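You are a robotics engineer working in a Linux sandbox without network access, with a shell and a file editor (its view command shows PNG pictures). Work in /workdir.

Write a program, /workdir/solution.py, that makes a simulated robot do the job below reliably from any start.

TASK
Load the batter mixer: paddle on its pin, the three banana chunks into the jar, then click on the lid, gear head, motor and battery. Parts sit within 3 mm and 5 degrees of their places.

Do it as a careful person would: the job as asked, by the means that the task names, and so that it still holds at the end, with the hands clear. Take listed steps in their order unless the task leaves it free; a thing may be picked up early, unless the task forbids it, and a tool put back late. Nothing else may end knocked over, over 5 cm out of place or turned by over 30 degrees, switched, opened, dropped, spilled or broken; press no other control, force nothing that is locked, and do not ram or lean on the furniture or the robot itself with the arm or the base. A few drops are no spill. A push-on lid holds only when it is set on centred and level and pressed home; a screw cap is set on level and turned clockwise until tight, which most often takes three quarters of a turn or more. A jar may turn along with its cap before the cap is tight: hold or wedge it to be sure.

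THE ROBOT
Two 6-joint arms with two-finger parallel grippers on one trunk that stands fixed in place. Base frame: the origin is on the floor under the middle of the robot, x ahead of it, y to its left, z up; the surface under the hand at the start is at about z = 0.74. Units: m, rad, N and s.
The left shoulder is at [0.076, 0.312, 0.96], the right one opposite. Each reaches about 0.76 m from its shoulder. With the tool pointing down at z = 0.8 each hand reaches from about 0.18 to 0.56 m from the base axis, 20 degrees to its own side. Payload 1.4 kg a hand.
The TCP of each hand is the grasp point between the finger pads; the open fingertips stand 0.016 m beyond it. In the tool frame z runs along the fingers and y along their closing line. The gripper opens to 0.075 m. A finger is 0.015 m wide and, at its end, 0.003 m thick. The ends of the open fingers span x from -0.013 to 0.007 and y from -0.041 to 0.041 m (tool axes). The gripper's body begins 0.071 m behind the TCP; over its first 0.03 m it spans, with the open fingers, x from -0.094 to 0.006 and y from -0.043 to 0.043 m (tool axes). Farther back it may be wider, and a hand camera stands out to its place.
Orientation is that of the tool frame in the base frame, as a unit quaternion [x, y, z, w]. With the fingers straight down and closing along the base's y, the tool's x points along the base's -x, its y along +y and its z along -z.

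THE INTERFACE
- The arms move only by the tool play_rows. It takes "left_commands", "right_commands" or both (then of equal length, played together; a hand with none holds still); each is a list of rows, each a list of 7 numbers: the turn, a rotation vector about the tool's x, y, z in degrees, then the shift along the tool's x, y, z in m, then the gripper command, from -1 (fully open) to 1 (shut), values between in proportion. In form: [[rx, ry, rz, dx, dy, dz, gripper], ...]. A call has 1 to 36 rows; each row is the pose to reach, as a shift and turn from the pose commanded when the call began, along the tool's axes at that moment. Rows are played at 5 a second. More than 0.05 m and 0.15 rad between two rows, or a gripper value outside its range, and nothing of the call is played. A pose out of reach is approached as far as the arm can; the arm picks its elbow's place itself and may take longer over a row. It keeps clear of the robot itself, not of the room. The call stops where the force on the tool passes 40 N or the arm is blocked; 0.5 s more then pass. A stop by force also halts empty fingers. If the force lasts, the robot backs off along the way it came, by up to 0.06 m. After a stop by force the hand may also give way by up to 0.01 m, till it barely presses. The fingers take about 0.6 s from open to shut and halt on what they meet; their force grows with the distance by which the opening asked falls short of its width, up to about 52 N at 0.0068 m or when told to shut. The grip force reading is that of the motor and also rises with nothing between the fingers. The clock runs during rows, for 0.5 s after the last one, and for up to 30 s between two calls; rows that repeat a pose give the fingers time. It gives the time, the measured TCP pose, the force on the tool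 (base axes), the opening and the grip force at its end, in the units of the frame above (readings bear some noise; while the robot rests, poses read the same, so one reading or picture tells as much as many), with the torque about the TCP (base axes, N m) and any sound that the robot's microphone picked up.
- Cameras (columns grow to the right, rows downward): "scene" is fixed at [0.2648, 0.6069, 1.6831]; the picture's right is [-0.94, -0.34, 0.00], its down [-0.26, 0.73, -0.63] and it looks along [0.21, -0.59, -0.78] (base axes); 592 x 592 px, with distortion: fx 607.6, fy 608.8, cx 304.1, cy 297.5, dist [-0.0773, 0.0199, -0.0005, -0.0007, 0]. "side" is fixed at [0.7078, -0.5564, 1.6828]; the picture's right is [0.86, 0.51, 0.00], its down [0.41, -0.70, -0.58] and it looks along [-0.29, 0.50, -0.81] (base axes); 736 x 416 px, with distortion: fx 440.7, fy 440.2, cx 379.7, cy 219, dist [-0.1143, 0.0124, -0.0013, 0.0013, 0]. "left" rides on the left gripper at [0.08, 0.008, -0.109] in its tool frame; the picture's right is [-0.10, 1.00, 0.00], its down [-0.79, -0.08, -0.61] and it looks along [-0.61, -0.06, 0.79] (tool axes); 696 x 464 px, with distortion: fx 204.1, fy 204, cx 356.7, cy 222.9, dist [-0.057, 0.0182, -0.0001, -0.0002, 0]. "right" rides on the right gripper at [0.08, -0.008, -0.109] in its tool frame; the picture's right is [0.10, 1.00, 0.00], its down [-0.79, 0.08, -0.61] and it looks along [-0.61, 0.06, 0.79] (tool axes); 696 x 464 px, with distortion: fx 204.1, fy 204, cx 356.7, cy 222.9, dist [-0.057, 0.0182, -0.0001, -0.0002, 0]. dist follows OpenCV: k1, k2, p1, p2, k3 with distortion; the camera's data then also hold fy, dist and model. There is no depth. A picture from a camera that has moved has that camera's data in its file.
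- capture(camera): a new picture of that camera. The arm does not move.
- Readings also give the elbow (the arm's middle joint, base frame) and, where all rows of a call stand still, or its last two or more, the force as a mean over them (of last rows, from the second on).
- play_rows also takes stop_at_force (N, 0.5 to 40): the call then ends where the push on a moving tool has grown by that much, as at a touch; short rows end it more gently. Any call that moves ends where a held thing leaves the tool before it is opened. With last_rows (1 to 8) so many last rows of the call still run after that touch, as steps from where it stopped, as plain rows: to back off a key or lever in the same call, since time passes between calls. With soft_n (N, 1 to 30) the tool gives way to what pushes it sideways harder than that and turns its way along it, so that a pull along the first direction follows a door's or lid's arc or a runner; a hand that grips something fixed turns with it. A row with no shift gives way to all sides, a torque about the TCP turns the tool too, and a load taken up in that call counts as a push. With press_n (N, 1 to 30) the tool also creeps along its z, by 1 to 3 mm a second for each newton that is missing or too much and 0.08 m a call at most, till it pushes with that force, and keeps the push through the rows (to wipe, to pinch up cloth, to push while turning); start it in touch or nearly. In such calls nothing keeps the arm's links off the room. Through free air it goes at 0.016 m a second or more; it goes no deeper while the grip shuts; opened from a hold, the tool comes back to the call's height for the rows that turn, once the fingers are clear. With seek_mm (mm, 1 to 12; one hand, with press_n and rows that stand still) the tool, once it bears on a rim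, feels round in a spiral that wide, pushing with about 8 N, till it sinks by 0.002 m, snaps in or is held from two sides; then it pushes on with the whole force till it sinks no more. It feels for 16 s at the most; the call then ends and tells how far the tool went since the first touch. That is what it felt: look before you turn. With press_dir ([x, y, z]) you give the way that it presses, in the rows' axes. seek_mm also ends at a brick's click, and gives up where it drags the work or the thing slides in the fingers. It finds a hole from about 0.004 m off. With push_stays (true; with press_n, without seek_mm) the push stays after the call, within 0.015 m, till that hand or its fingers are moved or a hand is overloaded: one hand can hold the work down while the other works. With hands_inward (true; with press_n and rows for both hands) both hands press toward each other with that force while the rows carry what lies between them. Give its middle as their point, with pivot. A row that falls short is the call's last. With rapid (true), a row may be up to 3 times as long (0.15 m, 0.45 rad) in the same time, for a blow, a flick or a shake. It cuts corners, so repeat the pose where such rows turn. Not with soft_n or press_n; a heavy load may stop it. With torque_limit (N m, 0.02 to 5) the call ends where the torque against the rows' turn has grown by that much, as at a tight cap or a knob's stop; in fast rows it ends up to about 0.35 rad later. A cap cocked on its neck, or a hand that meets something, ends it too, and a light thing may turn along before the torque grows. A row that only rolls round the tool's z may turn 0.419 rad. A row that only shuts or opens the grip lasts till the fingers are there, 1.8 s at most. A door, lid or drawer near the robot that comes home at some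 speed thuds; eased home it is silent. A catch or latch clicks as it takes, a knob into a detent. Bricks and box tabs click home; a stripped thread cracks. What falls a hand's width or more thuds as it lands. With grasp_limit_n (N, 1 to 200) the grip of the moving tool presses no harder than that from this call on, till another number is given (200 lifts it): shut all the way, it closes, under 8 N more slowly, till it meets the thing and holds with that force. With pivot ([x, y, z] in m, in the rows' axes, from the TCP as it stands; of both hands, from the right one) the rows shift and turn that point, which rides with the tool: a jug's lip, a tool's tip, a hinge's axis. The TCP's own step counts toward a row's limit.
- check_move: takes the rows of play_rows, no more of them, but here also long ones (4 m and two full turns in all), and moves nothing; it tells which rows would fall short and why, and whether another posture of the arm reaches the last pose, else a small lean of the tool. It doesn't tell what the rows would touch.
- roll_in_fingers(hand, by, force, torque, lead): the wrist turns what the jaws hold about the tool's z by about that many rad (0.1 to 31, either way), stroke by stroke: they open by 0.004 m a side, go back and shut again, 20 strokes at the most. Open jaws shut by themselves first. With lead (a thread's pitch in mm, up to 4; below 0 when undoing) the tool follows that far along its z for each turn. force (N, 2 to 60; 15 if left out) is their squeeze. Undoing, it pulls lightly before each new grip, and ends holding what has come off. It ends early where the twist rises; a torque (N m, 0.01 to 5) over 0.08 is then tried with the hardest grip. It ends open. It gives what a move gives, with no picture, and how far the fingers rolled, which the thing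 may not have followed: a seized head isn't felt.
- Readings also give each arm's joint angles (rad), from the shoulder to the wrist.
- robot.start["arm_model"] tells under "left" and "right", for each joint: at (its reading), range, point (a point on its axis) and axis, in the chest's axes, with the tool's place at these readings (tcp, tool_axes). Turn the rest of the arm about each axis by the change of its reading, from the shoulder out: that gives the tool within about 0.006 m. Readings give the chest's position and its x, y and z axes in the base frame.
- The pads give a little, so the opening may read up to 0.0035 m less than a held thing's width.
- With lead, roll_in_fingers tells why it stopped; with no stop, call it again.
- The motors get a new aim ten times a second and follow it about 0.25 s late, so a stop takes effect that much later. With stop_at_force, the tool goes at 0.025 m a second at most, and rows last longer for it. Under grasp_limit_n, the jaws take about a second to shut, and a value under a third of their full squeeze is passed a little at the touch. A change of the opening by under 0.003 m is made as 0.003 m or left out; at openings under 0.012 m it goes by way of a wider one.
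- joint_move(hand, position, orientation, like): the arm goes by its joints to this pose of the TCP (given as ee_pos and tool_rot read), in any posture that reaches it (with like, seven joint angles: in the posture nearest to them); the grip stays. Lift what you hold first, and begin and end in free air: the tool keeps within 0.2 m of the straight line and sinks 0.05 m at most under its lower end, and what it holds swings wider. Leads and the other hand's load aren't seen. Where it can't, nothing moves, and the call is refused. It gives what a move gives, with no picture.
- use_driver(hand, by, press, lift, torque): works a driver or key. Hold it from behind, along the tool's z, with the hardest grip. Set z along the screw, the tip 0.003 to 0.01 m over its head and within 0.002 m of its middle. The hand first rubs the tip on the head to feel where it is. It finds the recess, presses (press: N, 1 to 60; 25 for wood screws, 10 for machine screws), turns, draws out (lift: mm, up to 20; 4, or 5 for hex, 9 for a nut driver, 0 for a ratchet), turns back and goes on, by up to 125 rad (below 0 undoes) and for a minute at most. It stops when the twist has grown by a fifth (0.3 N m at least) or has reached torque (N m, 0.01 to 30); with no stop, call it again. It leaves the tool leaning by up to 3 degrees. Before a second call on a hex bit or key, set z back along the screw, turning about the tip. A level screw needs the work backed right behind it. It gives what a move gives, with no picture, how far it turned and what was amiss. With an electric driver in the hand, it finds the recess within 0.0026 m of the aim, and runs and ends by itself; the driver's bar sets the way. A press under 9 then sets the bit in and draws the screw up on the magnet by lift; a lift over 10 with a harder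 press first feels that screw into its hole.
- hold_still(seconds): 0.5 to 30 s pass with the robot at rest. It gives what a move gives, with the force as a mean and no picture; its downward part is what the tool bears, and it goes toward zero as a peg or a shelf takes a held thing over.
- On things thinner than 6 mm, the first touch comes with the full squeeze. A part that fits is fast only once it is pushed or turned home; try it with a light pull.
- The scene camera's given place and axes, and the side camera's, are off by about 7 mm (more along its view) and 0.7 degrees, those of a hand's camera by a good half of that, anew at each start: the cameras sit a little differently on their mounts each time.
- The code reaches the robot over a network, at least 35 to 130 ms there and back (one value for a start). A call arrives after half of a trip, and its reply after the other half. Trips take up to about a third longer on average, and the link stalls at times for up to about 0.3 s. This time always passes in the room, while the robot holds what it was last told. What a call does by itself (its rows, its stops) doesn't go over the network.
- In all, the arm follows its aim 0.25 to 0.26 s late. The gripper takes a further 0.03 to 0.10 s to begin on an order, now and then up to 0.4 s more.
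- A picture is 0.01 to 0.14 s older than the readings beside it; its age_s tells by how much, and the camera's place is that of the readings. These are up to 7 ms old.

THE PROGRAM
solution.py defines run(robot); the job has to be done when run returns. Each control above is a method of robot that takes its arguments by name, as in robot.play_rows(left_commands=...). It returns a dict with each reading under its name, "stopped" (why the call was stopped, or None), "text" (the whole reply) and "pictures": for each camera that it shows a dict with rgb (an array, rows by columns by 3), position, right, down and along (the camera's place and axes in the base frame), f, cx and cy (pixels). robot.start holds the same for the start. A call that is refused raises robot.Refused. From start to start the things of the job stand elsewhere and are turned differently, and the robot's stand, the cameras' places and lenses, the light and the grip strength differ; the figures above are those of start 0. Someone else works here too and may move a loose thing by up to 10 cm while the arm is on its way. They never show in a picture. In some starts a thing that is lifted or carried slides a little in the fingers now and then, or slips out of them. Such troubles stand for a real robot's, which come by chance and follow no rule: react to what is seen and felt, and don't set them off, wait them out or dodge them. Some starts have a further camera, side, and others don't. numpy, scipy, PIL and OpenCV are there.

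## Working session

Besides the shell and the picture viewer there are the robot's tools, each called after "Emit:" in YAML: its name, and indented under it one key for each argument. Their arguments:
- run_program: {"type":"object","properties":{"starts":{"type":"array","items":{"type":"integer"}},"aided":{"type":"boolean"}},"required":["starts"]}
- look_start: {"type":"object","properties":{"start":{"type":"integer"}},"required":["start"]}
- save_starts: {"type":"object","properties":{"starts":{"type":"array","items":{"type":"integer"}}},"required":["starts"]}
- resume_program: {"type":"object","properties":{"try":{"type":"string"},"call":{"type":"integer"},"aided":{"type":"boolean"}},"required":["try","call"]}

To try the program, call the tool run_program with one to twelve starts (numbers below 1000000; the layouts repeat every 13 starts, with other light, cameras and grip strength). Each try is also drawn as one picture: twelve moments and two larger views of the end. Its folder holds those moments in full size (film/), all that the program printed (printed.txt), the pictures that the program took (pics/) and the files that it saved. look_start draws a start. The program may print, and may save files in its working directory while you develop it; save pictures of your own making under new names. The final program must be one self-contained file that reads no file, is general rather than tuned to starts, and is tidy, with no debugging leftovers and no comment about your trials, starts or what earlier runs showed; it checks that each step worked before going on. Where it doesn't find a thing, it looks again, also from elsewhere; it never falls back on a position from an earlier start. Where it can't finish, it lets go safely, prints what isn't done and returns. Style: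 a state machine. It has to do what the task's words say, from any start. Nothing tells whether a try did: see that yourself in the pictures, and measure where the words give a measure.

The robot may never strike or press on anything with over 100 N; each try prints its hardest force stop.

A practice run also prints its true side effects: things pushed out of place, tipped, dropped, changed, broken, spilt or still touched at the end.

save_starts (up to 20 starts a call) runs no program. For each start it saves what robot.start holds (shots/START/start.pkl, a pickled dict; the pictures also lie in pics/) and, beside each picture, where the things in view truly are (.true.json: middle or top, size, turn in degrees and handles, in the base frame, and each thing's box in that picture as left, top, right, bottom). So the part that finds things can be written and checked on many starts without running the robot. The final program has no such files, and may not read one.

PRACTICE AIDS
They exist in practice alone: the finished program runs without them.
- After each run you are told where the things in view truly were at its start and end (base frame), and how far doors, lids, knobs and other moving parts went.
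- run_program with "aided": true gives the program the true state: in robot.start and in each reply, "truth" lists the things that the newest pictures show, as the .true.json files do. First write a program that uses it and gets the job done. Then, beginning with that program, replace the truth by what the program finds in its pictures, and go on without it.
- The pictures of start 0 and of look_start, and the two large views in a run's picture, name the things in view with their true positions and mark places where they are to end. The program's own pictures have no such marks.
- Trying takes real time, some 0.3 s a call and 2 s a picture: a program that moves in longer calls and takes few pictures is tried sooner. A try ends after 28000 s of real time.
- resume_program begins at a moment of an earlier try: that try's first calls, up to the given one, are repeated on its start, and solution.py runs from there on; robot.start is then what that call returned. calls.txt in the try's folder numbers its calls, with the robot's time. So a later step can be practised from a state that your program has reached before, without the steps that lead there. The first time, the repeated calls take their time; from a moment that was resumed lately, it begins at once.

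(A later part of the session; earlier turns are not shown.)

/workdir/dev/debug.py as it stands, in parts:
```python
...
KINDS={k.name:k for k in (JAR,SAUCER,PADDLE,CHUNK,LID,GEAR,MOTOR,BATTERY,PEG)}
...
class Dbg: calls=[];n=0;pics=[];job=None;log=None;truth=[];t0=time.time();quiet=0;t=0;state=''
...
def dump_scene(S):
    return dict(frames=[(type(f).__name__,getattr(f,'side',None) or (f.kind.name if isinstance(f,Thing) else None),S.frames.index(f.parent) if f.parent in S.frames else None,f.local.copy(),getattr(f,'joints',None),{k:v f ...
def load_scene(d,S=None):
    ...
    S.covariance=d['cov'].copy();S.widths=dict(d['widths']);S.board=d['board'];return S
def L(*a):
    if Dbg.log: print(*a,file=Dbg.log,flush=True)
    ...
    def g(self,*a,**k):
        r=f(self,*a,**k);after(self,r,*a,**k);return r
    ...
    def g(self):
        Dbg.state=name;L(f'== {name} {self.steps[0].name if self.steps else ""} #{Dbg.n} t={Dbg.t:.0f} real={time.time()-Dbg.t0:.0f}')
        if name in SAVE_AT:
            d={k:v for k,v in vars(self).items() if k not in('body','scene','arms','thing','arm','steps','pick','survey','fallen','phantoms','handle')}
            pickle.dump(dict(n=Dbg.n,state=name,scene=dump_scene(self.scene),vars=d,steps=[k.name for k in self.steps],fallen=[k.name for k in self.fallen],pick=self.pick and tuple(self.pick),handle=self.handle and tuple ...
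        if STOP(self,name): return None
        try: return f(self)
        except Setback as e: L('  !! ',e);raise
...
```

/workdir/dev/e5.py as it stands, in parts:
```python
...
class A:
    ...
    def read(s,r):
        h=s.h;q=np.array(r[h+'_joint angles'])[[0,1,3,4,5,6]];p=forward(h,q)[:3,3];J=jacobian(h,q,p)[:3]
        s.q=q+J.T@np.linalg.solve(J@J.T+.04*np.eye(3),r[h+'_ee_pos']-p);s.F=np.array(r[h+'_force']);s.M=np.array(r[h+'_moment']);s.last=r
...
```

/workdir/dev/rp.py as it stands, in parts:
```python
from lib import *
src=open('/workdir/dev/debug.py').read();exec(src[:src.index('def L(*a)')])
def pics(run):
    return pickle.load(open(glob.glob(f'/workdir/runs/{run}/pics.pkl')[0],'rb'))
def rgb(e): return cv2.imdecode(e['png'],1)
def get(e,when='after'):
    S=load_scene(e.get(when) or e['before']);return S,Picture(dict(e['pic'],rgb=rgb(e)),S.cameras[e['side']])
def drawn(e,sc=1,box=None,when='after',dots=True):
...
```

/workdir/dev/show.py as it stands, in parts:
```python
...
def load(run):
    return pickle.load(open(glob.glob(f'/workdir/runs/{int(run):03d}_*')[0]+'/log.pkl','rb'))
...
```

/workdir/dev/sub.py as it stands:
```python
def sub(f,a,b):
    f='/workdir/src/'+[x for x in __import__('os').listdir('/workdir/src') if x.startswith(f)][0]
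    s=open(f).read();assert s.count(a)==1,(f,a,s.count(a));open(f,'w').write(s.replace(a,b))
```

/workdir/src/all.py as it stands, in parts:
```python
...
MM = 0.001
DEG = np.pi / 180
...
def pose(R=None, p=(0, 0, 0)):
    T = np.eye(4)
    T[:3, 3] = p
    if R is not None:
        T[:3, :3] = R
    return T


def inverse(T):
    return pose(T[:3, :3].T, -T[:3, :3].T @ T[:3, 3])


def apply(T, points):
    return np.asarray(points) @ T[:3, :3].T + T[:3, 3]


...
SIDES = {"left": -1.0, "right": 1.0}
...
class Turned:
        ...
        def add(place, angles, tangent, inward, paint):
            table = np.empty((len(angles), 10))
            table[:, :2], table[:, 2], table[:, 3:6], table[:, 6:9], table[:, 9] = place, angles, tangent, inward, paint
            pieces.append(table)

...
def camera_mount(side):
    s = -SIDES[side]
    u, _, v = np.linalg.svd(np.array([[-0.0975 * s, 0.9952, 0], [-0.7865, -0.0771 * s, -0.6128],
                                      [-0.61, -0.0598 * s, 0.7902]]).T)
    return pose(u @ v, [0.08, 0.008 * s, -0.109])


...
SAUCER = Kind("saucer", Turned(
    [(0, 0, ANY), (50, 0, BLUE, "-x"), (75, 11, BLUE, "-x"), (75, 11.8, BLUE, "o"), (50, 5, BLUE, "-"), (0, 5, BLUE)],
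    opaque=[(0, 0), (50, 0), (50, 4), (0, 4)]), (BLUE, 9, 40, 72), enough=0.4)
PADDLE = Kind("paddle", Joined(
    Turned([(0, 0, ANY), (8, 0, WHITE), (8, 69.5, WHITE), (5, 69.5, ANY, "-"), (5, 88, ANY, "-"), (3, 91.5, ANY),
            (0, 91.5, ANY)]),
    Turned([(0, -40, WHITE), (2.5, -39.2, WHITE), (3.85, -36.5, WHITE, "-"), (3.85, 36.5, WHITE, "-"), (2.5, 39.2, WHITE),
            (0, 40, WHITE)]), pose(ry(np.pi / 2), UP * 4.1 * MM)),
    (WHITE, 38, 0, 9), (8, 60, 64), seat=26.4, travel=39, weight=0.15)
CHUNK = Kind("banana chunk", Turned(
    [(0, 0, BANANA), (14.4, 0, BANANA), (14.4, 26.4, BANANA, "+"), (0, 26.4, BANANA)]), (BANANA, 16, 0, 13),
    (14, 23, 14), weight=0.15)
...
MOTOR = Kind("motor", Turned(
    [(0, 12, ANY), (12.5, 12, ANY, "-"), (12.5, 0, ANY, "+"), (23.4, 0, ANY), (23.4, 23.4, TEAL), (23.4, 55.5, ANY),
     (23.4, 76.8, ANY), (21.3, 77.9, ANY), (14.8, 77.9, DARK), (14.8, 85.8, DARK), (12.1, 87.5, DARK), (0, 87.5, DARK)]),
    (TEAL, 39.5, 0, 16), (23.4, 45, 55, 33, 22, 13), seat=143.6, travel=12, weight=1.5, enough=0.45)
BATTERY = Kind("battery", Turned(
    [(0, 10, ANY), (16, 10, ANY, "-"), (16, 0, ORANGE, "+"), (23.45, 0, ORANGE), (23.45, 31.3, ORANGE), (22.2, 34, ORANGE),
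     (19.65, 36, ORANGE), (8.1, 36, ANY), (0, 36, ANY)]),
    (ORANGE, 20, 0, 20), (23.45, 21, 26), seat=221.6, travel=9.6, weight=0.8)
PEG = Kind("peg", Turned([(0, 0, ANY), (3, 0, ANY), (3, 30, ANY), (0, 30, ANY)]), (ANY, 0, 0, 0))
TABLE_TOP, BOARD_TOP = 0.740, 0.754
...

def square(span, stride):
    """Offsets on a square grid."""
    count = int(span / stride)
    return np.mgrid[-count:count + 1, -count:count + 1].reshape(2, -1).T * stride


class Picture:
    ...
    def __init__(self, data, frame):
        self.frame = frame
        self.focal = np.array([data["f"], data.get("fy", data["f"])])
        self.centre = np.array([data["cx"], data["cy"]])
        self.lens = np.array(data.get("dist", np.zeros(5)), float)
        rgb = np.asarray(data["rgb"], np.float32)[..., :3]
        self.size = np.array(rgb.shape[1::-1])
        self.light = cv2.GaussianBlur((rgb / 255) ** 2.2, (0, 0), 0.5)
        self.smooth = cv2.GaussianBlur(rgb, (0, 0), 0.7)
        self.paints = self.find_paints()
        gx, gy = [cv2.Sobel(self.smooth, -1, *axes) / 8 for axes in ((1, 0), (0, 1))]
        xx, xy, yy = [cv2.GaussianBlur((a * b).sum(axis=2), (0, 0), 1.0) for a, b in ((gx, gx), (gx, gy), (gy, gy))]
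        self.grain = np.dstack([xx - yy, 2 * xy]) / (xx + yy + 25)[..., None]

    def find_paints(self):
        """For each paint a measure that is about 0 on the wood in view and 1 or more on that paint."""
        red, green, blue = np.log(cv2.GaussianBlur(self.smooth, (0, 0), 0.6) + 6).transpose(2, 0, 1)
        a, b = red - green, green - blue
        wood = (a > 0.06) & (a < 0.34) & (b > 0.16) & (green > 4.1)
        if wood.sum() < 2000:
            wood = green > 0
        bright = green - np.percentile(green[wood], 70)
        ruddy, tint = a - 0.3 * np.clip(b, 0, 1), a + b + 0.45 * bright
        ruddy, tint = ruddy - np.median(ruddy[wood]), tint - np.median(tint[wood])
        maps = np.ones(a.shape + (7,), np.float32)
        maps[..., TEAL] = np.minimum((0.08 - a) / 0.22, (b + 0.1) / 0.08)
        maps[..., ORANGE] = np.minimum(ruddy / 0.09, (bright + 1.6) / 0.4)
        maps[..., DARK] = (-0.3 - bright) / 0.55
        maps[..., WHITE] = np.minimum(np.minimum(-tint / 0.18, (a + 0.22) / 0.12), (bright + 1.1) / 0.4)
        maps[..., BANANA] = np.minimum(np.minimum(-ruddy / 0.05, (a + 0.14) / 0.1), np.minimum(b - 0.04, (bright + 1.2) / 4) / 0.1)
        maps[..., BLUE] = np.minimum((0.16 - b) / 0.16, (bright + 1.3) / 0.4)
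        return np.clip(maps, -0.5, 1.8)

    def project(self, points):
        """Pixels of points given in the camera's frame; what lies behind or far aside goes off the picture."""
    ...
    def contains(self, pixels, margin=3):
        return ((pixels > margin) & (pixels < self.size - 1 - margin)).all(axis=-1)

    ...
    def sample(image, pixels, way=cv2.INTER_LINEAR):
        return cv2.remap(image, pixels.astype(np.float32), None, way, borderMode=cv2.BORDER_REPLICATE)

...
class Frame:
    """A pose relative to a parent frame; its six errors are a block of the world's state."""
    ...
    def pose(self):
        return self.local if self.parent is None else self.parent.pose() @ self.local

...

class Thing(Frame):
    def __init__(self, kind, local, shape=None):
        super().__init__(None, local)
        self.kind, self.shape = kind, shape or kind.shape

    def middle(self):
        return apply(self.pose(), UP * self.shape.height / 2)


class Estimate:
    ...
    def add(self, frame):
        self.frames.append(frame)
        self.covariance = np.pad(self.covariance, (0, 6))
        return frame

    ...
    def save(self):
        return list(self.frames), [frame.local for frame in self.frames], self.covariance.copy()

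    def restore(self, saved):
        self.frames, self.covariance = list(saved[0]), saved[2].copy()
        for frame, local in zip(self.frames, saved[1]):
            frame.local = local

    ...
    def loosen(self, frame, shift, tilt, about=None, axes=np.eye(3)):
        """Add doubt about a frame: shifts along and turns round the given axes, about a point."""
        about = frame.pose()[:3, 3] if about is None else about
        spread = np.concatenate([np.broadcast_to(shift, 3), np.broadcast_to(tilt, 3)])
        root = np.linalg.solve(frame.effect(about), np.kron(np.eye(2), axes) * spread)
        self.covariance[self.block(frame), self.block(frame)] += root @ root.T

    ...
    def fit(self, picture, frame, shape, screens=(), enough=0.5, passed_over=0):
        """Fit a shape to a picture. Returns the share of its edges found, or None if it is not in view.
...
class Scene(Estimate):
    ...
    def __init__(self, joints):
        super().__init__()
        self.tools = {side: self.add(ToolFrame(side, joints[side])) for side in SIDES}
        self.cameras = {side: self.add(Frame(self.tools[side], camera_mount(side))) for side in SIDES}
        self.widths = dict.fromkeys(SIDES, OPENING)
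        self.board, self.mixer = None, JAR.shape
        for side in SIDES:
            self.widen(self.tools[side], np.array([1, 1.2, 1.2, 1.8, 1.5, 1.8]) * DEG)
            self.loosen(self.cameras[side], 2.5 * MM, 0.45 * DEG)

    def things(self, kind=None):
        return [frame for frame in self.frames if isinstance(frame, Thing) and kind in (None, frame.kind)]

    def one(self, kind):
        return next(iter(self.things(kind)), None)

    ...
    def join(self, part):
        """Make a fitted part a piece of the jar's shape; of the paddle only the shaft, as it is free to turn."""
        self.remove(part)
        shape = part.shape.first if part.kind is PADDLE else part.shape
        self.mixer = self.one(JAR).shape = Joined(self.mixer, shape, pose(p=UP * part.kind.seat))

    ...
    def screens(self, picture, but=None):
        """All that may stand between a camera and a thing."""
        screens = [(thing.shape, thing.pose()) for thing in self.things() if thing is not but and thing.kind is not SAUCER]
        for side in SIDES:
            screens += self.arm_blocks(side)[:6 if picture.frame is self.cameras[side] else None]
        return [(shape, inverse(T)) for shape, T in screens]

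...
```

View /tmp/s.png

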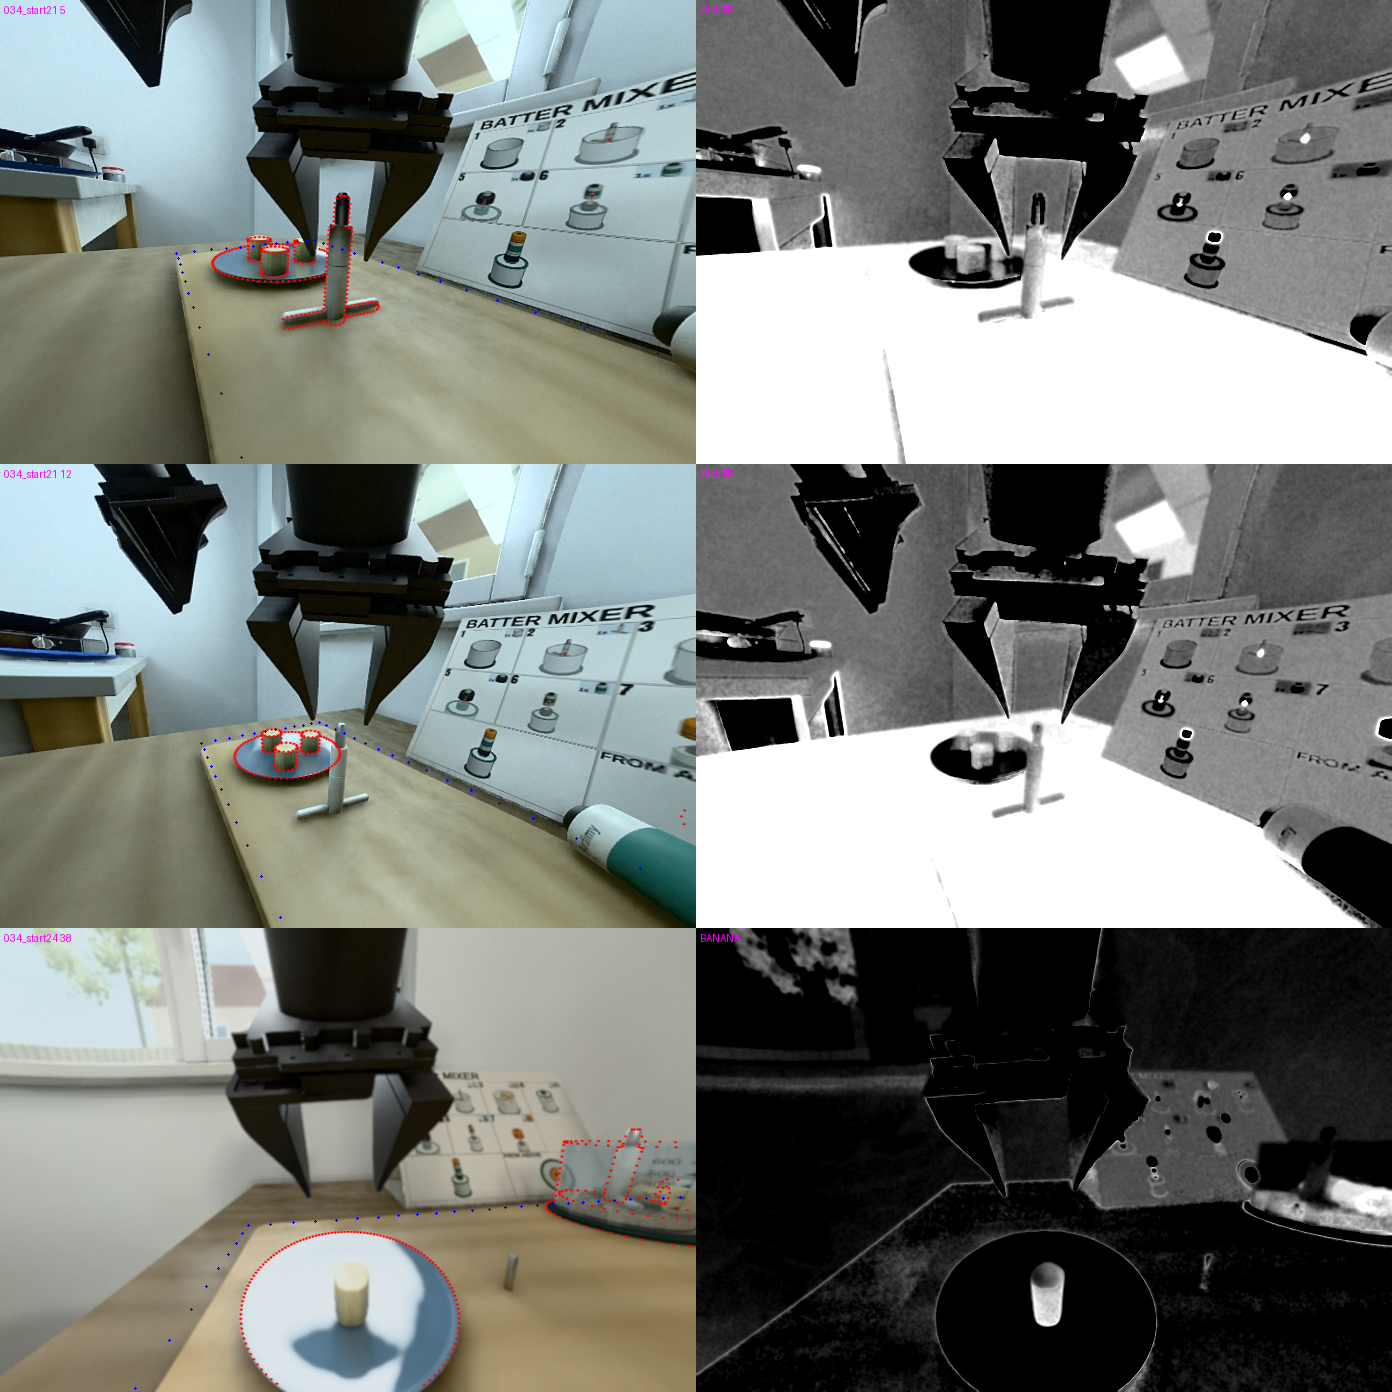

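```bash
cd /workdir/dev; cat r1.py sv.py; cat lib.py | head -60; ls ../shots | tr '\n' ' '
```

```text
from rp import *
from multiprocessing import Pool
def job(run):
    out=[]
    for i,e in enumerate(pics(run)):
        if e['state'] in('survey','recover','choose'): continue
        S,p=get(e,'before')
        for t in S.things():
            if t.kind in(PEG,SAUCER) or np.linalg.norm(t.middle()-p.frame.pose()[:3,3])>.3: continue
            sv=S.save();qs=[];ps=[]
            for r in (0,1):
                S.loosen(t,[1.5*MM,1.5*MM,0],0.3*DEG,t.middle())
                qs.append(S.fit(p,t,t.shape,S.screens(p,t),.3,r) or 0);ps.append(apply(inverse(p.frame.pose()),t.middle()));S.restore(sv)
            if max(qs)>0: out.append((run,i,e['state'],t.kind.name,*qs,np.linalg.norm(ps[0]-ps[1])*1000))
    return out
if __name__=='__main__':
    with Pool(2) as p: o=sum(p.map(job,sys.argv[1:]),[])
    print(len(o))
    for r in o:
        if r[5]>r[4]+.06 and r[5]>.4: print(*r[:4],np.round(r[4:],2))
from rp import *
from multiprocessing import Pool
Q=lambda r,h:np.array(r[h+'_joint angles'])[[0,1,3,4,5,6]]
def cases():
    out=[]
    for f in sorted(glob.glob('/workdir/runs/010_*/sv.pkl')): out.append(f)
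    for f in sorted(glob.glob('/workdir/runs/0[3-9]*/pics.pkl')+glob.glob('/workdir/runs/013*/pics.pkl')): out.append(f)
    return out
def job(f):
    i=int(f.split('start')[1].split('/')[0]);D=pickle.load(open(f,'rb'))
    if f.endswith('sv.pkl'):
        th=list({(t['name'],tuple(t['centre'])):t for e in D for t in e[4]}.values());S=Scene({h:Q(D[-1][2],h) for h in SIDES})
        ps={D[j][0]:Picture(D[j][3],S.cameras[D[j][0]]) for j in (2,5)}
    else:
        if D[0]['state']!='survey' or not D[0]['truth']: return None
        th=D[0]['truth']+D[1]['truth'];S=Scene({fr[1]:fr[4] for fr in D[0]['before']['frames'][:2]});ps={e['side']:Picture(dict(e['pic'],rgb=rgb(e)),S.cameras[e['side']]) for e in D[:2]}
    J=Job.__new__(Job);J.scene=S;J.steps=list(STEPS);J.fallen=set();J.phantoms=[];t0=time.time();P=[ps[s] for s in SIDES]
    for s in SIDES: S.align_camera(ps[s],s)
    J.gather(P,[JAR,SAUCER]);S.find_board(P);J.gather(P,SEARCH_ORDER)
    txt=f'{i} L{i%13} {time.time()-t0:.0f}s '
    for k in NAMES.values():
        if not S.things(k): txt+=f' NO-{k.name}'
        for t in S.things(k):
            c=[x for x in th if NAMES.get(x['name']) is k]
            if not c: continue
            tt=min(c,key=lambda x:np.linalg.norm(t.middle()-x['centre']));sv=S.save();q=max(S.fit(p,t,t.shape,S.screens(p,t),9) or 0 for p in P)
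            txt+=f" {k.name[:3]} {q:.2f}/{np.linalg.norm(t.middle()-tt['centre'])*1000:.0f}"
            if k in(GEAR,MOTOR,BATTERY): txt+=f"/{angle_between(t.pose()[:3,2],UP)/DEG-tt['tilt']:.0f}"
            if k is MOTOR: txt+=f"h{np.arctan2(t.pose()[1,2],t.pose()[0,2])/DEG:.0f}"
    return txt,i,dump_scene(S)
if __name__=='__main__':
    cv2.setNumThreads(1)
    with Pool(2) as p: out=[o for o in p.map(job,cases()) if o]
    for o in sorted(out,key=lambda o:o[1]%13): print(o[0])
    pickle.dump([(o[1],o[2]) for o in out],open('surveys.pkl','wb'))
import sys,os,glob,pickle,json,time
import numpy as np
def source(upto=99): return ''.join(open(f).read() for f in sorted(glob.glob('/workdir/src/p[0-9]*.py')) if int(os.path.basename(f)[1])<=upto)
exec(compile(source(),'/workdir/src/all.py','exec'))
open('/workdir/src/all.py','w').write(source())
from show import sheet,load,caps
np.set_printoptions(precision=2,suppress=True,linewidth=170)
NAMES={'mixer jar':JAR,'mixing paddle':PADDLE,'banana chunk':CHUNK,'splash lid':LID,'gear head':GEAR,'motor unit':MOTOR,'battery pack':BATTERY,'banana saucer':SAUCER}
def true_pose(t):
    R=rz(t['yaw']*DEG)@ry(t['tilt']*DEG);p=np.array(t['centre'])-R[:,2]*t['size'][2]/2
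    if t['tilt']==0: p[2]=t['foot_top_z'][0]
    return pose(R,p)
def things(i):
    th={}
    for f in glob.glob(f'/workdir/shots/{i}/pics/*.true.json'):
        for t in json.load(open(f))['things']: th[t['name'],tuple(t['centre'])]=t
    return list(th.values())
def start(i): return pickle.load(open(f'/workdir/shots/{i}/start.pkl','rb'))
STARTS=sorted(map(int,os.listdir('/workdir/shots')))
def overlay(rgb,traces,sc=2,box=None):
    x0=y0=0
    if box is not None:
        x0,y0=max(0,int(box[0])),max(0,int(box[1]));rgb=rgb[y0:int(box[3]),x0:int(box[2])]
    im=cv2.resize(np.ascontiguousarray(rgb),None,fx=sc,fy=sc,interpolation=cv2.INTER_CUBIC)
    for t in traces:
        for u in t.pixels: cv2.circle(im,tuple(np.round(((u-[x0,y0]+.5)*sc-.5)*16).astype(int).tolist()),int(8+sc*2),(255,0,0),-1,cv2.LINE_AA,4)
    return im
def layout(L):
    th={}
    for i in STARTS:
        if i%13==L:
            for t in things(i): th.setdefault((t['name'],tuple(np.round(np.array(t['centre'][:2])/.03)) if 'chunk' in t['name'] else 0),(i,t))
    return th
0 1 10 1003 11 12 13 14 15 16 17 18 19 2 20 21 22 23 24 25 26 29 3 36 4 49 5 5008 6 7 77777 8 9 
```

```bash
cd /workdir/dev; cat > w1.py <<'E'
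from rp import *
G=np.array([(x,y,BOARD_TOP) for x in np.arange(.42,.63,.01) for y in np.arange(-.4,.41,.01)])
def wood(p):
    u=p.project(apply(inverse(p.frame.pose()),G));u=u[p.contains(u)]
    if len(u)<30: return None
    c=np.log(p.sample(p.smooth,u[None])[0]+6);a,b,g=c[:,0]-c[:,1],c[:,1]-c[:,2],c[:,1]
    ok=(b>.12)&(a>-.15)&(g>3.9)
    if ok.sum()<20: return None
    return np.median(a[ok]),np.median(b[ok]),np.median(g[ok]),ok.mean(),len(u)
np.set_printoptions(precision=2)
for f in sorted(glob.glob('/workdir/runs/03[34]_*/pics.pkl')):
    P=pickle.load(open(f,'rb'));o=[]
    for side in SIDES:
        W=[wood(get(e)[1]) for e in P[::2]+P[1:2] if e['side']==side];n=len(W);W=np.array([w for w in W if w])
        o.append(f"{side[0]} {len(W)}/{n} a{np.percentile(W[:,0],[0,50,100])} b{np.percentile(W[:,1],[0,50,100])} g{np.percentile(W[:,2],[0,50,100])}")
    print(f.split('/')[3][4:],' '.join(o))
E
OMP_NUM_THREADS=1 python3 w1.py
```

```text
start0 l 18/18 a[0.12 0.15 0.15] b[0.27 0.32 0.33] g[4.85 4.96 5.13] r 15/15 a[0.07 0.17 0.17] b[0.21 0.33 0.33] g[4.86 4.93 5.02]
start10 l 21/21 a[0.11 0.18 0.2 ] b[0.29 0.39 0.45] g[4.8  5.02 5.19] r 80/91 a[0.03 0.16 0.18] b[0.21 0.31 0.4 ] g[4.82 5.11 5.3 ]
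start11 l 21/21 a[0.07 0.17 0.18] b[0.23 0.32 0.35] g[4.94 5.12 5.24] r 35/35 a[0.12 0.16 0.16] b[0.21 0.31 0.34] g[4.71 4.95 5.09]
start12 l 26/26 a[0.15 0.17 0.19] b[0.25 0.34 0.51] g[4.26 4.86 5.35] r 37/37 a[0.03 0.1  0.14] b[0.18 0.23 0.39] g[4.63 5.24 5.51]
start4 l 25/29 a[0.11 0.13 0.31] b[0.27 0.33 0.82] g[4.52 4.94 5.22] r 30/30 a[0.09 0.1  0.14] b[0.19 0.22 0.3 ] g[4.86 5.11 5.43]
start5 l 32/32 a[0.13 0.2  0.22] b[0.26 0.4  0.48] g[4.48 4.67 4.81] r 28/28 a[0.12 0.18 0.25] b[0.26 0.32 0.53] g[4.36 4.49 4.64]
start8 l 45/45 a[0.04 0.16 0.2 ] b[0.19 0.28 0.45] g[4.54 4.88 5.02] r 13/15 a[0.06 0.16 0.2 ] b[0.19 0.35 0.51] g[4.6  4.96 5.36]
start9 l 32/32 a[0.14 0.17 0.19] b[0.27 0.33 0.43] g[4.52 4.84 5.05] r 24/24 a[0.12 0.17 0.21] b[0.19 0.28 0.45] g[4.36 4.82 5.09]
start15 l 19/19 a[0.17 0.2  0.21] b[0.38 0.58 0.64] g[4.46 4.63 5.11] r 40/40 a[0.08 0.13 0.16] b[0.21 0.34 0.53] g[4.62 5.07 5.45]
start16 l 21/21 a[0.08 0.1  0.12] b[0.22 0.29 0.39] g[4.69 5.02 5.19] r 43/43 a[0.09 0.13 0.18] b[0.19 0.22 0.37] g[4.47 4.9  5.12]
start19 l 24/24 a[0.1  0.11 0.13] b[0.23 0.25 0.31] g[4.77 5.01 5.25] r 31/31 a[0.1  0.13 0.15] b[0.17 0.21 0.29] g[4.68 5.05 5.34]
start20 l 28/28 a[0.17 0.23 0.25] b[0.29 0.42 0.51] g[4.62 4.73 4.89] r 32/32 a[0.16 0.2  0.23] b[0.29 0.38 0.5 ] g[4.61 4.76 4.86]
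start21 l 10/10 a[0.1  0.12 0.12] b[0.22 0.29 0.29] g[5.08 5.16 5.26] r 14/14 a[-0.02 -0.01 -0.01] b[0.16 0.18 0.19] g[4.99 5.16 5.26]
start22 l 33/33 a[0.07 0.16 0.17] b[0.22 0.36 0.51] g[4.45 4.82 5.09] r 27/27 a[0.07 0.16 0.17] b[0.24 0.31 0.39] g[4.69 4.98 5.35]
start23 l 45/45 a[0.1  0.12 0.13] b[0.28 0.34 0.38] g[4.79 4.94 5.14] r 17/17 a[0.11 0.14 0.16] b[0.21 0.27 0.35] g[4.92 5.11 5.26]
start24 l 31/36 a[0.09 0.13 0.17] b[0.24 0.33 0.43] g[4.6  4.85 5.07] r 26/26 a[0.08 0.12 0.16] b[0.24 0.32 0.45] g[4.33 4.92 5.  ]
start25 l 15/15 a[0.1  0.14 0.16] b[0.27 0.32 0.36] g[4.8  4.96 5.1 ] r 41/41 a[0.07 0.16 0.17] b[0.22 0.34 0.4 ] g[4.71 4.85 5.06]
start26 l 18/18 a[0.15 0.19 0.2 ] b[0.27 0.38 0.41] g[4.89 5.1  5.32] r 26/34 a[0.1  0.2  0.23] b[0.27 0.33 0.4 ] g[4.81 5.25 5.44]
start32 l 30/30 a[0.15 0.16 0.18] b[0.24 0.25 0.32] g[4.87 5.16 5.37] r 29/29 a[0.1  0.14 0.15] b[0.16 0.23 0.27] g[4.93 5.18 5.36]
start40 l 18/18 a[0.13 0.17 0.18] b[0.31 0.39 0.44] g[4.62 4.85 5.05] r 34/34 a[0.13 0.16 0.17] b[0.31 0.39 0.41] g[4.73 4.89 5.08]
```

```bash
cd /workdir/dev; cat > w2.py <<'E'
from rp import *
G=np.array([(x,y,BOARD_TOP) for x in np.arange(.43,.62,.01) for y in np.arange(-.35,.36,.01)])
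def hue(p,pts):
    u=p.project(apply(inverse(p.frame.pose()),pts));u=u[p.contains(u)]
    if len(u)<2: return np.full(3,np.nan)
    c=np.log(p.sample(p.smooth,u[None])[0]+6);return np.median(np.c_[-np.diff(c),c[:,1]],axis=0)
rows=[]
for f in sorted(glob.glob('/workdir/runs/03[0-4]_*/pics.pkl')):
    P=pickle.load(open(f,'rb'))
    if P[0]['state']!='survey': continue
    for e in P[:2]:
        S,p=get(e);r=[hue(p,G)]
        eye=p.frame.pose()[:3,3]
        for k,zs,rad in((PADDLE,(25,35,45,55),0),(MOTOR,(33,40,47),0),(MOTOR,(63,66,69),0),(CHUNK,(13,14),0),(SAUCER,(5,5),0),(BATTERY,(15,18),0)):
            t=S.one(k);r.append(hue(p,apply(t.pose(),[(0,0,z*MM) for z in zs])) if t and np.linalg.norm(t.middle()-eye)<.42 else np.full(3,np.nan))
        rows.append(r);print(f.split('/')[3][4:],e['side'][0],*r)
R=np.array(rows)
for j,n in enumerate('paddle teal motorwhite chunk saucer battery'.split(),1):
    ok=~np.isnan(R[:,j,0])
    for c in(0,1):
        k=np.polyfit(R[ok,0,c]-[.16,.32][c],R[ok,j,c],1);print(n,'ab'[c],k,'sd %.3f -> %.3f'%(R[ok,j,c].std(),(R[ok,j,c]-k[0]*R[ok,0,c]).std()),end='   ')
    print()
E
OMP_NUM_THREADS=1 python3 w2.py | tail -36
```

```text
start5 l [0.2 0.4 4.7] [0.1 0.1 5.2] [nan nan nan] [nan nan nan] [0.1 0.3 5.4] [-0.  -0.   4.8] [nan nan nan]
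start5 r [0.2 0.4 4.5] [nan nan nan] [nan nan nan] [nan nan nan] [nan nan nan] [nan nan nan] [0.5 1.7 4.4]
start8 l [0.1 0.2 4.9] [0.1 0.2 5. ] [nan nan nan] [nan nan nan] [0.1 0.2 5.4] [-0.3 -0.1  4.6] [nan nan nan]
start8 r [0.2 0.3 5. ] [nan nan nan] [nan nan nan] [nan nan nan] [nan nan nan] [nan nan nan] [nan nan nan]
start9 l [0.1 0.3 4.9] [0.  0.1 5. ] [nan nan nan] [nan nan nan] [0.1 0.2 5.5] [-0.3 -0.1  4.5] [nan nan nan]
start9 r [0.1 0.2 4.8] [nan nan nan] [0.  0.1 5.4] [-0.   0.1  3.7] [nan nan nan] [nan nan nan] [0.5 1.4 4.6]
start15 l [0.2 0.4 4.8] [0.1 0.2 5.1] [nan nan nan] [nan nan nan] [0.1 0.2 5.5] [0.  0.  5.5] [nan nan nan]
start15 r [0.1 0.3 5. ] [nan nan nan] [nan nan nan] [nan nan nan] [nan nan nan] [nan nan nan] [0.4 1.6 4.8]
start16 l [0.1 0.2 5. ] [-0.   0.1  5.4] [nan nan nan] [nan nan nan] [0.  0.2 5.4] [-0.   0.   5.6] [nan nan nan]
start16 r [0.1 0.2 4.8] [nan nan nan] [nan nan nan] [nan nan nan] [nan nan nan] [nan nan nan] [0.5 1.6 4.6]
start19 l [0.1 0.3 4.9] [-0.   0.   5.3] [nan nan nan] [nan nan nan] [0.  0.2 5.2] [-0.1 -0.1  5.4] [nan nan nan]
start19 r [0.1 0.2 5.1] [nan nan nan] [nan nan nan] [nan nan nan] [nan nan nan] [nan nan nan] [0.5 1.3 4.8]
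start20 l [0.2 0.4 4.7] [0.1 0.1 5.3] [nan nan nan] [nan nan nan] [0.  0.2 5.5] [0.  0.  5.5] [nan nan nan]
start20 r [0.2 0.4 4.8] [nan nan nan] [nan nan nan] [nan nan nan] [nan nan nan] [nan nan nan] [nan nan nan]
start21 l [0.1 0.2 5.1] [-0.   0.1  5.2] [nan nan nan] [nan nan nan] [0.  0.2 5.4] [-0.2 -0.1  4.8] [nan nan nan]
start21 r [-0.   0.1  5.2] [nan nan nan] [nan nan nan] [nan nan nan] [nan nan nan] [nan nan nan] [nan nan nan]
start22 l [0.1 0.3 4.9] [0.  0.2 5.1] [nan nan nan] [nan nan nan] [0.1 0.2 5.3] [-0.2 -0.1  4.7] [nan nan nan]
start22 r [0.1 0.3 5. ] [nan nan nan] [0.  0.1 5.4] [-0.   0.2  4.2] [nan nan nan] [nan nan nan] [0.5 1.4 4.7]
start23 l [0.1 0.3 5.1] [-0.   0.1  5.2] [nan nan nan] [nan nan nan] [0.  0.2 5.4] [-0.1 -0.   5.2] [nan nan nan]
start23 r [0.1 0.2 5.1] [nan nan nan] [0.  0.1 5.5] [-0.1  0.2  4. ] [nan nan nan] [nan nan nan] [0.5 1.4 4.9]
start24 l [0.1 0.3 4.9] [-0.   0.1  5.1] [nan nan nan] [nan nan nan] [0.  0.1 5.5] [-0.3 -0.1  4.6] [nan nan nan]
start24 r [0.1 0.3 4.9] [nan nan nan] [-0.   0.1  5.3] [-0.1  0.1  4.3] [nan nan nan] [nan nan nan] [0.5 1.6 4.8]
start25 l [0.1 0.3 4.9] [0.  0.1 5.4] [nan nan nan] [nan nan nan] [0.  0.2 5.5] [-0.   0.   5.6] [nan nan nan]
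start25 r [0.2 0.3 4.9] [nan nan nan] [nan nan nan] [nan nan nan] [nan nan nan] [nan nan nan] [0.5 1.3 4.7]
start26 l [0.2 0.3 5.1] [0.1 0.2 5.2] [nan nan nan] [nan nan nan] [0.  0.1 5.3] [-0.   0.   5.5] [nan nan nan]
start26 r [0.2 0.3 5.2] [nan nan nan] [nan nan nan] [nan nan nan] [nan nan nan] [nan nan nan] [0.5 1.2 4.8]
start32 l [0.2 0.3 5.2] [0.  0.1 5.5] [nan nan nan] [nan nan nan] [0.1 0.2 5.3] [-0.  -0.1  5.4] [nan nan nan]
start32 r [0.1 0.2 5.2] [nan nan nan] [nan nan nan] [nan nan nan] [nan nan nan] [nan nan nan] [0.5 1.1 5. ]
start40 l [0.2 0.4 5. ] [0.  0.1 5.3] [nan nan nan] [nan nan nan] [0.  0.2 5.6] [-0.   0.1  5.3] [nan nan nan]
start40 r [0.2 0.4 4.9] [nan nan nan] [nan nan nan] [nan nan nan] [nan nan nan] [nan nan nan] [nan nan nan]
paddle a [0.8 0. ] sd 0.035 -> 0.021   paddle b [0.3 0.1] sd 0.041 -> 0.036   
teal a [0.6 0. ] sd 0.020 -> 0.018   teal b [-0.2  0.1] sd 0.018 -> 0.017   
motorwhite a [2.2 0. ] sd 0.035 -> 0.015   motorwhite b [-0.3  0.1] sd 0.075 -> 0.074   
chunk a [0.5 0.1] sd 0.034 -> 0.029   chunk b [0.4 0.2] sd 0.048 -> 0.042   
saucer a [ 1.5 -0.1] sd 0.102 -> 0.085   saucer b [ 0.6 -0. ] sd 0.050 -> 0.038   
battery a [0.7 0.5] sd 0.030 -> 0.017   battery b [0.8 1.5] sd 0.205 -> 0.197   
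```

```bash
cd /workdir/dev; cat > r3.py <<'E'
from rp import *
from multiprocessing import Pool
def job(run):
    out=[]
    for i,e in enumerate(pics(run)):
        S,p=get(e,'before');A=load_scene(e.get('after') or e['before'])
        for t,x in zip(S.things(),range(99)):
            if t.kind in(PEG,) or np.linalg.norm(t.middle()-p.frame.pose()[:3,3])>.33 or t.parent is not None: continue
            sv=S.save();S.loosen(t,[1.5*MM,1.5*MM,0],0.3*DEG,t.middle())
            q=S.fit(p,t,t.shape,S.screens(p,t),.301);S.restore(sv)
            if q is not None: out.append(((run,i,e['state'],t.kind.name,x),q))
    return out
if __name__=='__main__':
    cv2.setNumThreads(1)
    runs=[f.split('/')[3] for f in sorted(glob.glob('/workdir/runs/03[34]_*/pics.pkl'))]
    with Pool(2) as p: o=dict(sum(p.map(job,runs),[]))
    pickle.dump(o,open(sys.argv[1],'wb'))
    if len(sys.argv)>2:
        b=pickle.load(open(sys.argv[2],'rb'))
        for k in KINDS:
            d=np.array([(b[x],o[x]) for x in o if x in b and x[3]==k])
            if len(d): print(k,len(d),d.mean(axis=0),'ok',(d>=KINDS[k].enough).mean(axis=0),'up',(d[:,1]-d[:,0]>.1).sum(),'down',(d[:,1]-d[:,0]<-.1).sum())
E
time OMP_NUM_THREADS=1 python3 r3.py /tmp/q0.pkl
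cat > e1.py <<'E'
from sub import sub
sub('p3','''def square(span, stride):''','''WOOD_HUE, BOARD_MIDDLE = np.array([0.15, 0.3]), np.mgrid[0.43:0.62:0.01, -0.35:0.35:0.01, BOARD_TOP:1].reshape(3, -1).T


def square(span, stride):''')
sub('p3','''        self.paints = self.find_paints()
''','''        frame.cast = frame.cast or self.colour_cast()
        self.paints = self.find_paints()
''')
sub('p3','''    def find_paints(self):''','''    def colour_cast(self):
        """How far red is off against green, and green against blue, judged by the wood of the board."""
        pixels = self.project(apply(inverse(self.frame.pose()), BOARD_MIDDLE))
        hues = -np.diff(np.log(self.sample(self.smooth, pixels[None, self.contains(pixels)])[0] + 6))
        return tuple((np.median(hues, axis=0) - WOOD_HUE) * [1, 0.5])

    def find_paints(self):''')
sub('p3','''        a, b = red - green, green - blue
''','''        a, b = red - green - self.frame.cast[0], green - blue - self.frame.cast[1]
''')
sub('p3','''class Thing(Frame):''','''class Camera(Frame):
    """A hand's camera, with the colour cast that its first picture shows."""

    cast = None


class Thing(Frame):''')
sub('p3','self.add(Frame(self.tools[side], camera_mount(side)))','self.add(Camera(self.tools[side], camera_mount(side)))')
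s=open('debug.py').read().replace("isinstance(v,(int,float,bool))","isinstance(v,(int,float,bool,tuple))");open('debug.py','w').write(s)
s=open('rp.py').read().replace("""    return pickle.load(open(glob.glob(f'/workdir/runs/{run}/pics.pkl')[0],'rb'))""","""    P=pickle.load(open(glob.glob(f'/workdir/runs/{run}/pics.pkl')[0],'rb'));cast={}
    for e in P:
        if e['side'] not in cast: cast[e['side']]=get(e,'before')[1].frame.cast
        e['cast']=cast[e['side']]
    return P""").replace("S=load_scene(e.get(when) or e['before']);return","S=load_scene(e.get(when) or e['before']);c=S.cameras[e['side']];c.cast=c.cast or e.get('cast');return");open('rp.py','w').write(s)
E
python3 e1.py; time OMP_NUM_THREADS=1 python3 r3.py /tmp/q1.pkl /tmp/q0.pkl
```

```text
jar 1402 [0.6 0.6] ok [1. 1.] up 0 down 0
saucer 361 [0.6 0.6] ok [1. 1.] up 1 down 0
paddle 96 [0.6 0.6] ok [0.7 0.7] up 11 down 3
banana chunk 620 [0.7 0.7] ok [0.9 1. ] up 21 down 4
lid 170 [0.8 0.8] ok [1. 1.] up 0 down 0
gear head 147 [0.8 0.8] ok [1. 1.] up 0 down 0
motor 521 [0.7 0.7] ok [1. 1.] up 0 down 1
battery 265 [0.8 0.8] ok [1. 1.] up 0 down 1
real	2m32.109s
user	4m40.912s
sys	0m0.968s

real	2m28.891s
user	4m39.305s
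sys	0m1.497s
```

```bash
cd /workdir/dev; sed -i 's/^def L(\*a):/def L(*a):/' debug.py; grep -n "set_printoptions" *.py | head; python3 - <<'E'
import pickle,numpy as np
a=pickle.load(open('/tmp/q0.pkl','rb'));b=pickle.load(open('/tmp/q1.pkl','rb'))
for k in b:
    if k in a and k[2] in('grasp','approach') and (b[k]<.5 or abs(a[k]-b[k])>.1) and k[3] not in('jar','saucer'): print(k,round(a[k],2),round(b[k],2))
E
```

```text
a2.py:4:np.set_printoptions(formatter={'float':lambda x:f'{x:5.2f}'})
b5.py:4:np.set_printoptions(precision=2,suppress=True,linewidth=200,floatmode='fixed',sign=' ')
b6.py:2:np.set_printoptions(precision=2,suppress=True,linewidth=200,floatmode='fixed',sign=' ')
debug.py:5:np.set_printoptions(precision=1, suppress=True, linewidth=170)
e2.py:2:    np.set_printoptions(precision=4,suppress=True,linewidth=150)
e3.py:2:    np.set_printoptions(precision=4,suppress=True,linewidth=150)
e5.py:42:    np.set_printoptions(precision=2,suppress=True,linewidth=150)
g1.py:3:np.set_printoptions(precision=1,suppress=True,linewidth=170)
lib.py:7:np.set_printoptions(precision=2,suppress=True,linewidth=170)
w1.py:10:np.set_printoptions(precision=2)
('033_start0', 40, 'approach', 'banana chunk', 7) 0.33 0.34
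('033_start10', 134, 'approach', 'battery', 3) 0.39 0.39
('033_start10', 200, 'approach', 'battery', 3) 0.4 0.4
('033_start10', 220, 'approach', 'battery', 3) 0.43 0.42
('033_start11', 21, 'grasp', 'banana chunk', 6) 0.31 0.31
('033_start11', 21, 'grasp', 'banana chunk', 9) 0.49 0.49
('033_start11', 24, 'grasp', 'banana chunk', 6) 0.49 0.47
('033_start11', 55, 'approach', 'gear head', 3) 0.3 0.3
('033_start12', 41, 'grasp', 'banana chunk', 6) 0.68 0.57
('033_start4', 20, 'grasp', 'banana chunk', 9) 0.61 0.48
('033_start4', 71, 'approach', 'motor', 4) 0.44 0.44
('033_start5', 5, 'grasp', 'banana chunk', 8) 0.62 0.78
('033_start5', 26, 'grasp', 'banana chunk', 8) 0.48 0.64
('033_start5', 27, 'grasp', 'banana chunk', 5) 0.42 0.48
('033_start5', 27, 'grasp', 'banana chunk', 8) 0.43 0.66
('033_start5', 44, 'approach', 'gear head', 4) 0 0
('033_start5', 67, 'grasp', 'gear head', 5) 0.46 0.46
('033_start8', 26, 'grasp', 'banana chunk', 6) 0.41 0.63
('033_start8', 26, 'grasp', 'banana chunk', 7) 0.57 0.7
('033_start8', 32, 'grasp', 'banana chunk', 8) 0.56 0.35
('033_start8', 46, 'grasp', 'battery', 3) 0 0
('034_start15', 23, 'grasp', 'banana chunk', 7) 0.34 0.76
('034_start15', 23, 'grasp', 'banana chunk', 9) 0.53 0.66
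('034_start15', 24, 'grasp', 'banana chunk', 7) 0.58 0.7
('034_start15', 24, 'grasp', 'banana chunk', 9) 0.57 0.69
('034_start15', 30, 'grasp', 'banana chunk', 6) 0.67 0.82
('034_start15', 100, 'approach', 'battery', 2) 0.11 0.11
('034_start16', 18, 'grasp', 'banana chunk', 9) 0.44 0.42
('034_start16', 24, 'grasp', 'banana chunk', 7) 0.56 0.7
('034_start16', 57, 'approach', 'motor', 2) 0.44 0.43
('034_start16', 58, 'grasp', 'battery', 2) 0.58 0.44
('034_start16', 59, 'grasp', 'motor', 4) 0.54 0.29
('034_start16', 61, 'grasp', 'battery', 2) 0.47 0.44
('034_start16', 86, 'approach', 'motor', 4) 0.19 0.15
('034_start19', 19, 'grasp', 'banana chunk', 6) 0.18 0.18
('034_start19', 19, 'grasp', 'banana chunk', 7) 0.2 0.2
('034_start19', 23, 'approach', 'banana chunk', 6) 0.39 0.38
('034_start19', 23, 'approach', 'banana chunk', 7) 0.4 0.37
('034_start19', 27, 'grasp', 'banana chunk', 7) 0.17 0.19
('034_start19', 31, 'approach', 'banana chunk', 7) 0.16 0.16
('034_start20', 3, 'grasp', 'banana chunk', 8) 0.72 0.83
('034_start20', 24, 'grasp', 'banana chunk', 9) 0.45 0.41
('034_start20', 29, 'approach', 'banana chunk', 6) 0.36 0.33
('034_start20', 34, 'grasp', 'banana chunk', 6) 0.19 0.19
('034_start20', 38, 'approach', 'banana chunk', 6) 0.37 0.33
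('034_start21', 4, 'approach', 'paddle', 5) 0.63 0.78
('034_start21', 4, 'approach', 'banana chunk', 7) 0.49 0.72
('034_start21', 5, 'grasp', 'banana chunk', 8) 0.62 0.75
('034_start21', 5, 'grasp', 'paddle', 9) 0.43 0.58
('034_start21', 8, 'approach', 'banana chunk', 8) 0.43 0.72
('034_start21', 8, 'approach', 'paddle', 9) 0.6 0.74
('034_start21', 9, 'grasp', 'banana chunk', 5) 0.66 0.86
('034_start21', 9, 'grasp', 'banana chunk', 8) 0.61 0.74
('034_start21', 9, 'grasp', 'paddle', 9) 0.43 0.59
('034_start21', 12, 'approach', 'paddle', 9) 0.41 0.76
('034_start21', 15, 'approach', 'motor', 7) 0.27 0.3
('034_start21', 15, 'approach', 'paddle', 9) 0.37 0.34
('034_start21', 21, 'approach', 'motor', 8) 0.42 0.42
('034_start21', 21, 'approach', 'paddle', 9) 0.24 0.24
('034_start21', 25, 'approach', 'banana chunk', 7) 0.54 0.7
('034_start21', 25, 'approach', 'paddle', 9) 0.37 0.51
('034_start21', 29, 'approach', 'banana chunk', 6) 0.59 0.85
('034_start21', 29, 'approach', 'banana chunk', 7) 0.57 0.74
('034_start21', 29, 'approach', 'paddle', 9) 0.36 0.53
('034_start21', 34, 'approach', 'paddle', 9) 0.12 0.35
('034_start21', 44, 'approach', 'paddle', 9) 0.17 0.17
('034_start23', 26, 'grasp', 'banana chunk', 9) 0.58 0.45
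('034_start23', 27, 'grasp', 'banana chunk', 9) 0.5 0.44
('034_start24', 27, 'grasp', 'banana chunk', 8) 0.46 0.47
('034_start24', 28, 'grasp', 'banana chunk', 8) 0.43 0.39
('034_start24', 38, 'approach', 'banana chunk', 7) 0.14 0.15
('034_start24', 42, 'grasp', 'banana chunk', 7) 0.37 0.3
('034_start24', 46, 'approach', 'banana chunk', 7) 0.38 0.39
('034_start25', 28, 'grasp', 'banana chunk', 6) 0.09 0.09
('034_start25', 32, 'approach', 'banana chunk', 6) 0.17 0.17
('034_start25', 41, 'grasp', 'lid', 6) 0.17 0.17
('034_start25', 73, 'grasp', 'motor', 4) 0.3 0.31
('034_start32', 26, 'grasp', 'banana chunk', 6) 0.07 0.07
('034_start32', 30, 'approach', 'banana chunk', 6) 0.02 0.03
```

```bash
cd /workdir/dev; grep -B4 -A1 "not between" ../runs/034_start{23,16,25}/log.txt | cut -c9-150; OMP_NUM_THREADS=1 WHEN=before python3 rp.py 034_start25:41,73 034_start16:59 034_start23:26
```

```text
034_start23/log.txt-     banana chunk ok 0.52 e[ 1.9  8.5 -0.4] tl0/0 
034_start23/log.txt-     settle 0 calls [-0.6  0.7  1.5] lag [-0.2 -1.3 -1.3  1.4  0.4 -0.3]
034_start23/log.txt-  pic27 #113 left 
034_start23/log.txt-     banana chunk FAIL 0.44 e[ 1.9  8.5 -0.4] tl0/0 
034_start23/log.txt:  !!  the banana chunk is not between the fingers
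034_start23/log.txt-== recover banana chunk #113 t=136 real=260

034_start16/log.txt-== grasp banana chunk #52 t=77 real=151
034_start16/log.txt-     settle 0 calls [ 0.4  0.7 -0.4] lag [ 0.3  1.1 -1.  -1.   0.5  0.5]
034_start16/log.txt-  pic18 #54 left 
034_start16/log.txt-     banana chunk FAIL 0.41 e[3.5 0.5 0.1] tl1/0 
034_start16/log.txt:  !!  the banana chunk is not between the fingers
034_start16/log.txt-== recover banana chunk #54 t=80 real=155

034_start25/log.txt-== grasp lid #126 t=188 real=358
034_start25/log.txt-     settle 3 calls [ 0.4  0.4 -0.1] lag [-0.1 -0.1 -0.2  0.8 -0.1 -0. ]
034_start25/log.txt-  pic41 #131 right 
034_start25/log.txt-     lid FAIL 0.18 e[-52.  -56.1   0.1] tl1/0 
034_start25/log.txt:  !!  the lid is not between the fingers
034_start25/log.txt-== recover lid #131 t=194 real=367

034_start25/log.txt-== grasp motor #234 t=339 real=642
034_start25/log.txt-     settle 11 calls [-0.9 -0.1 -1.4] lag [ 0.2 -0.1  0.3 -1.1  0.8  0. ]
034_start25/log.txt-  pic73 #247 right 
034_start25/log.txt-     motor FAIL 0.30 e[-10.1 -20.1   0.6] tl91/90 
034_start25/log.txt:  !!  the motor is not between the fingers
034_start25/log.txt-== recover motor #247 t=356 real=674
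```

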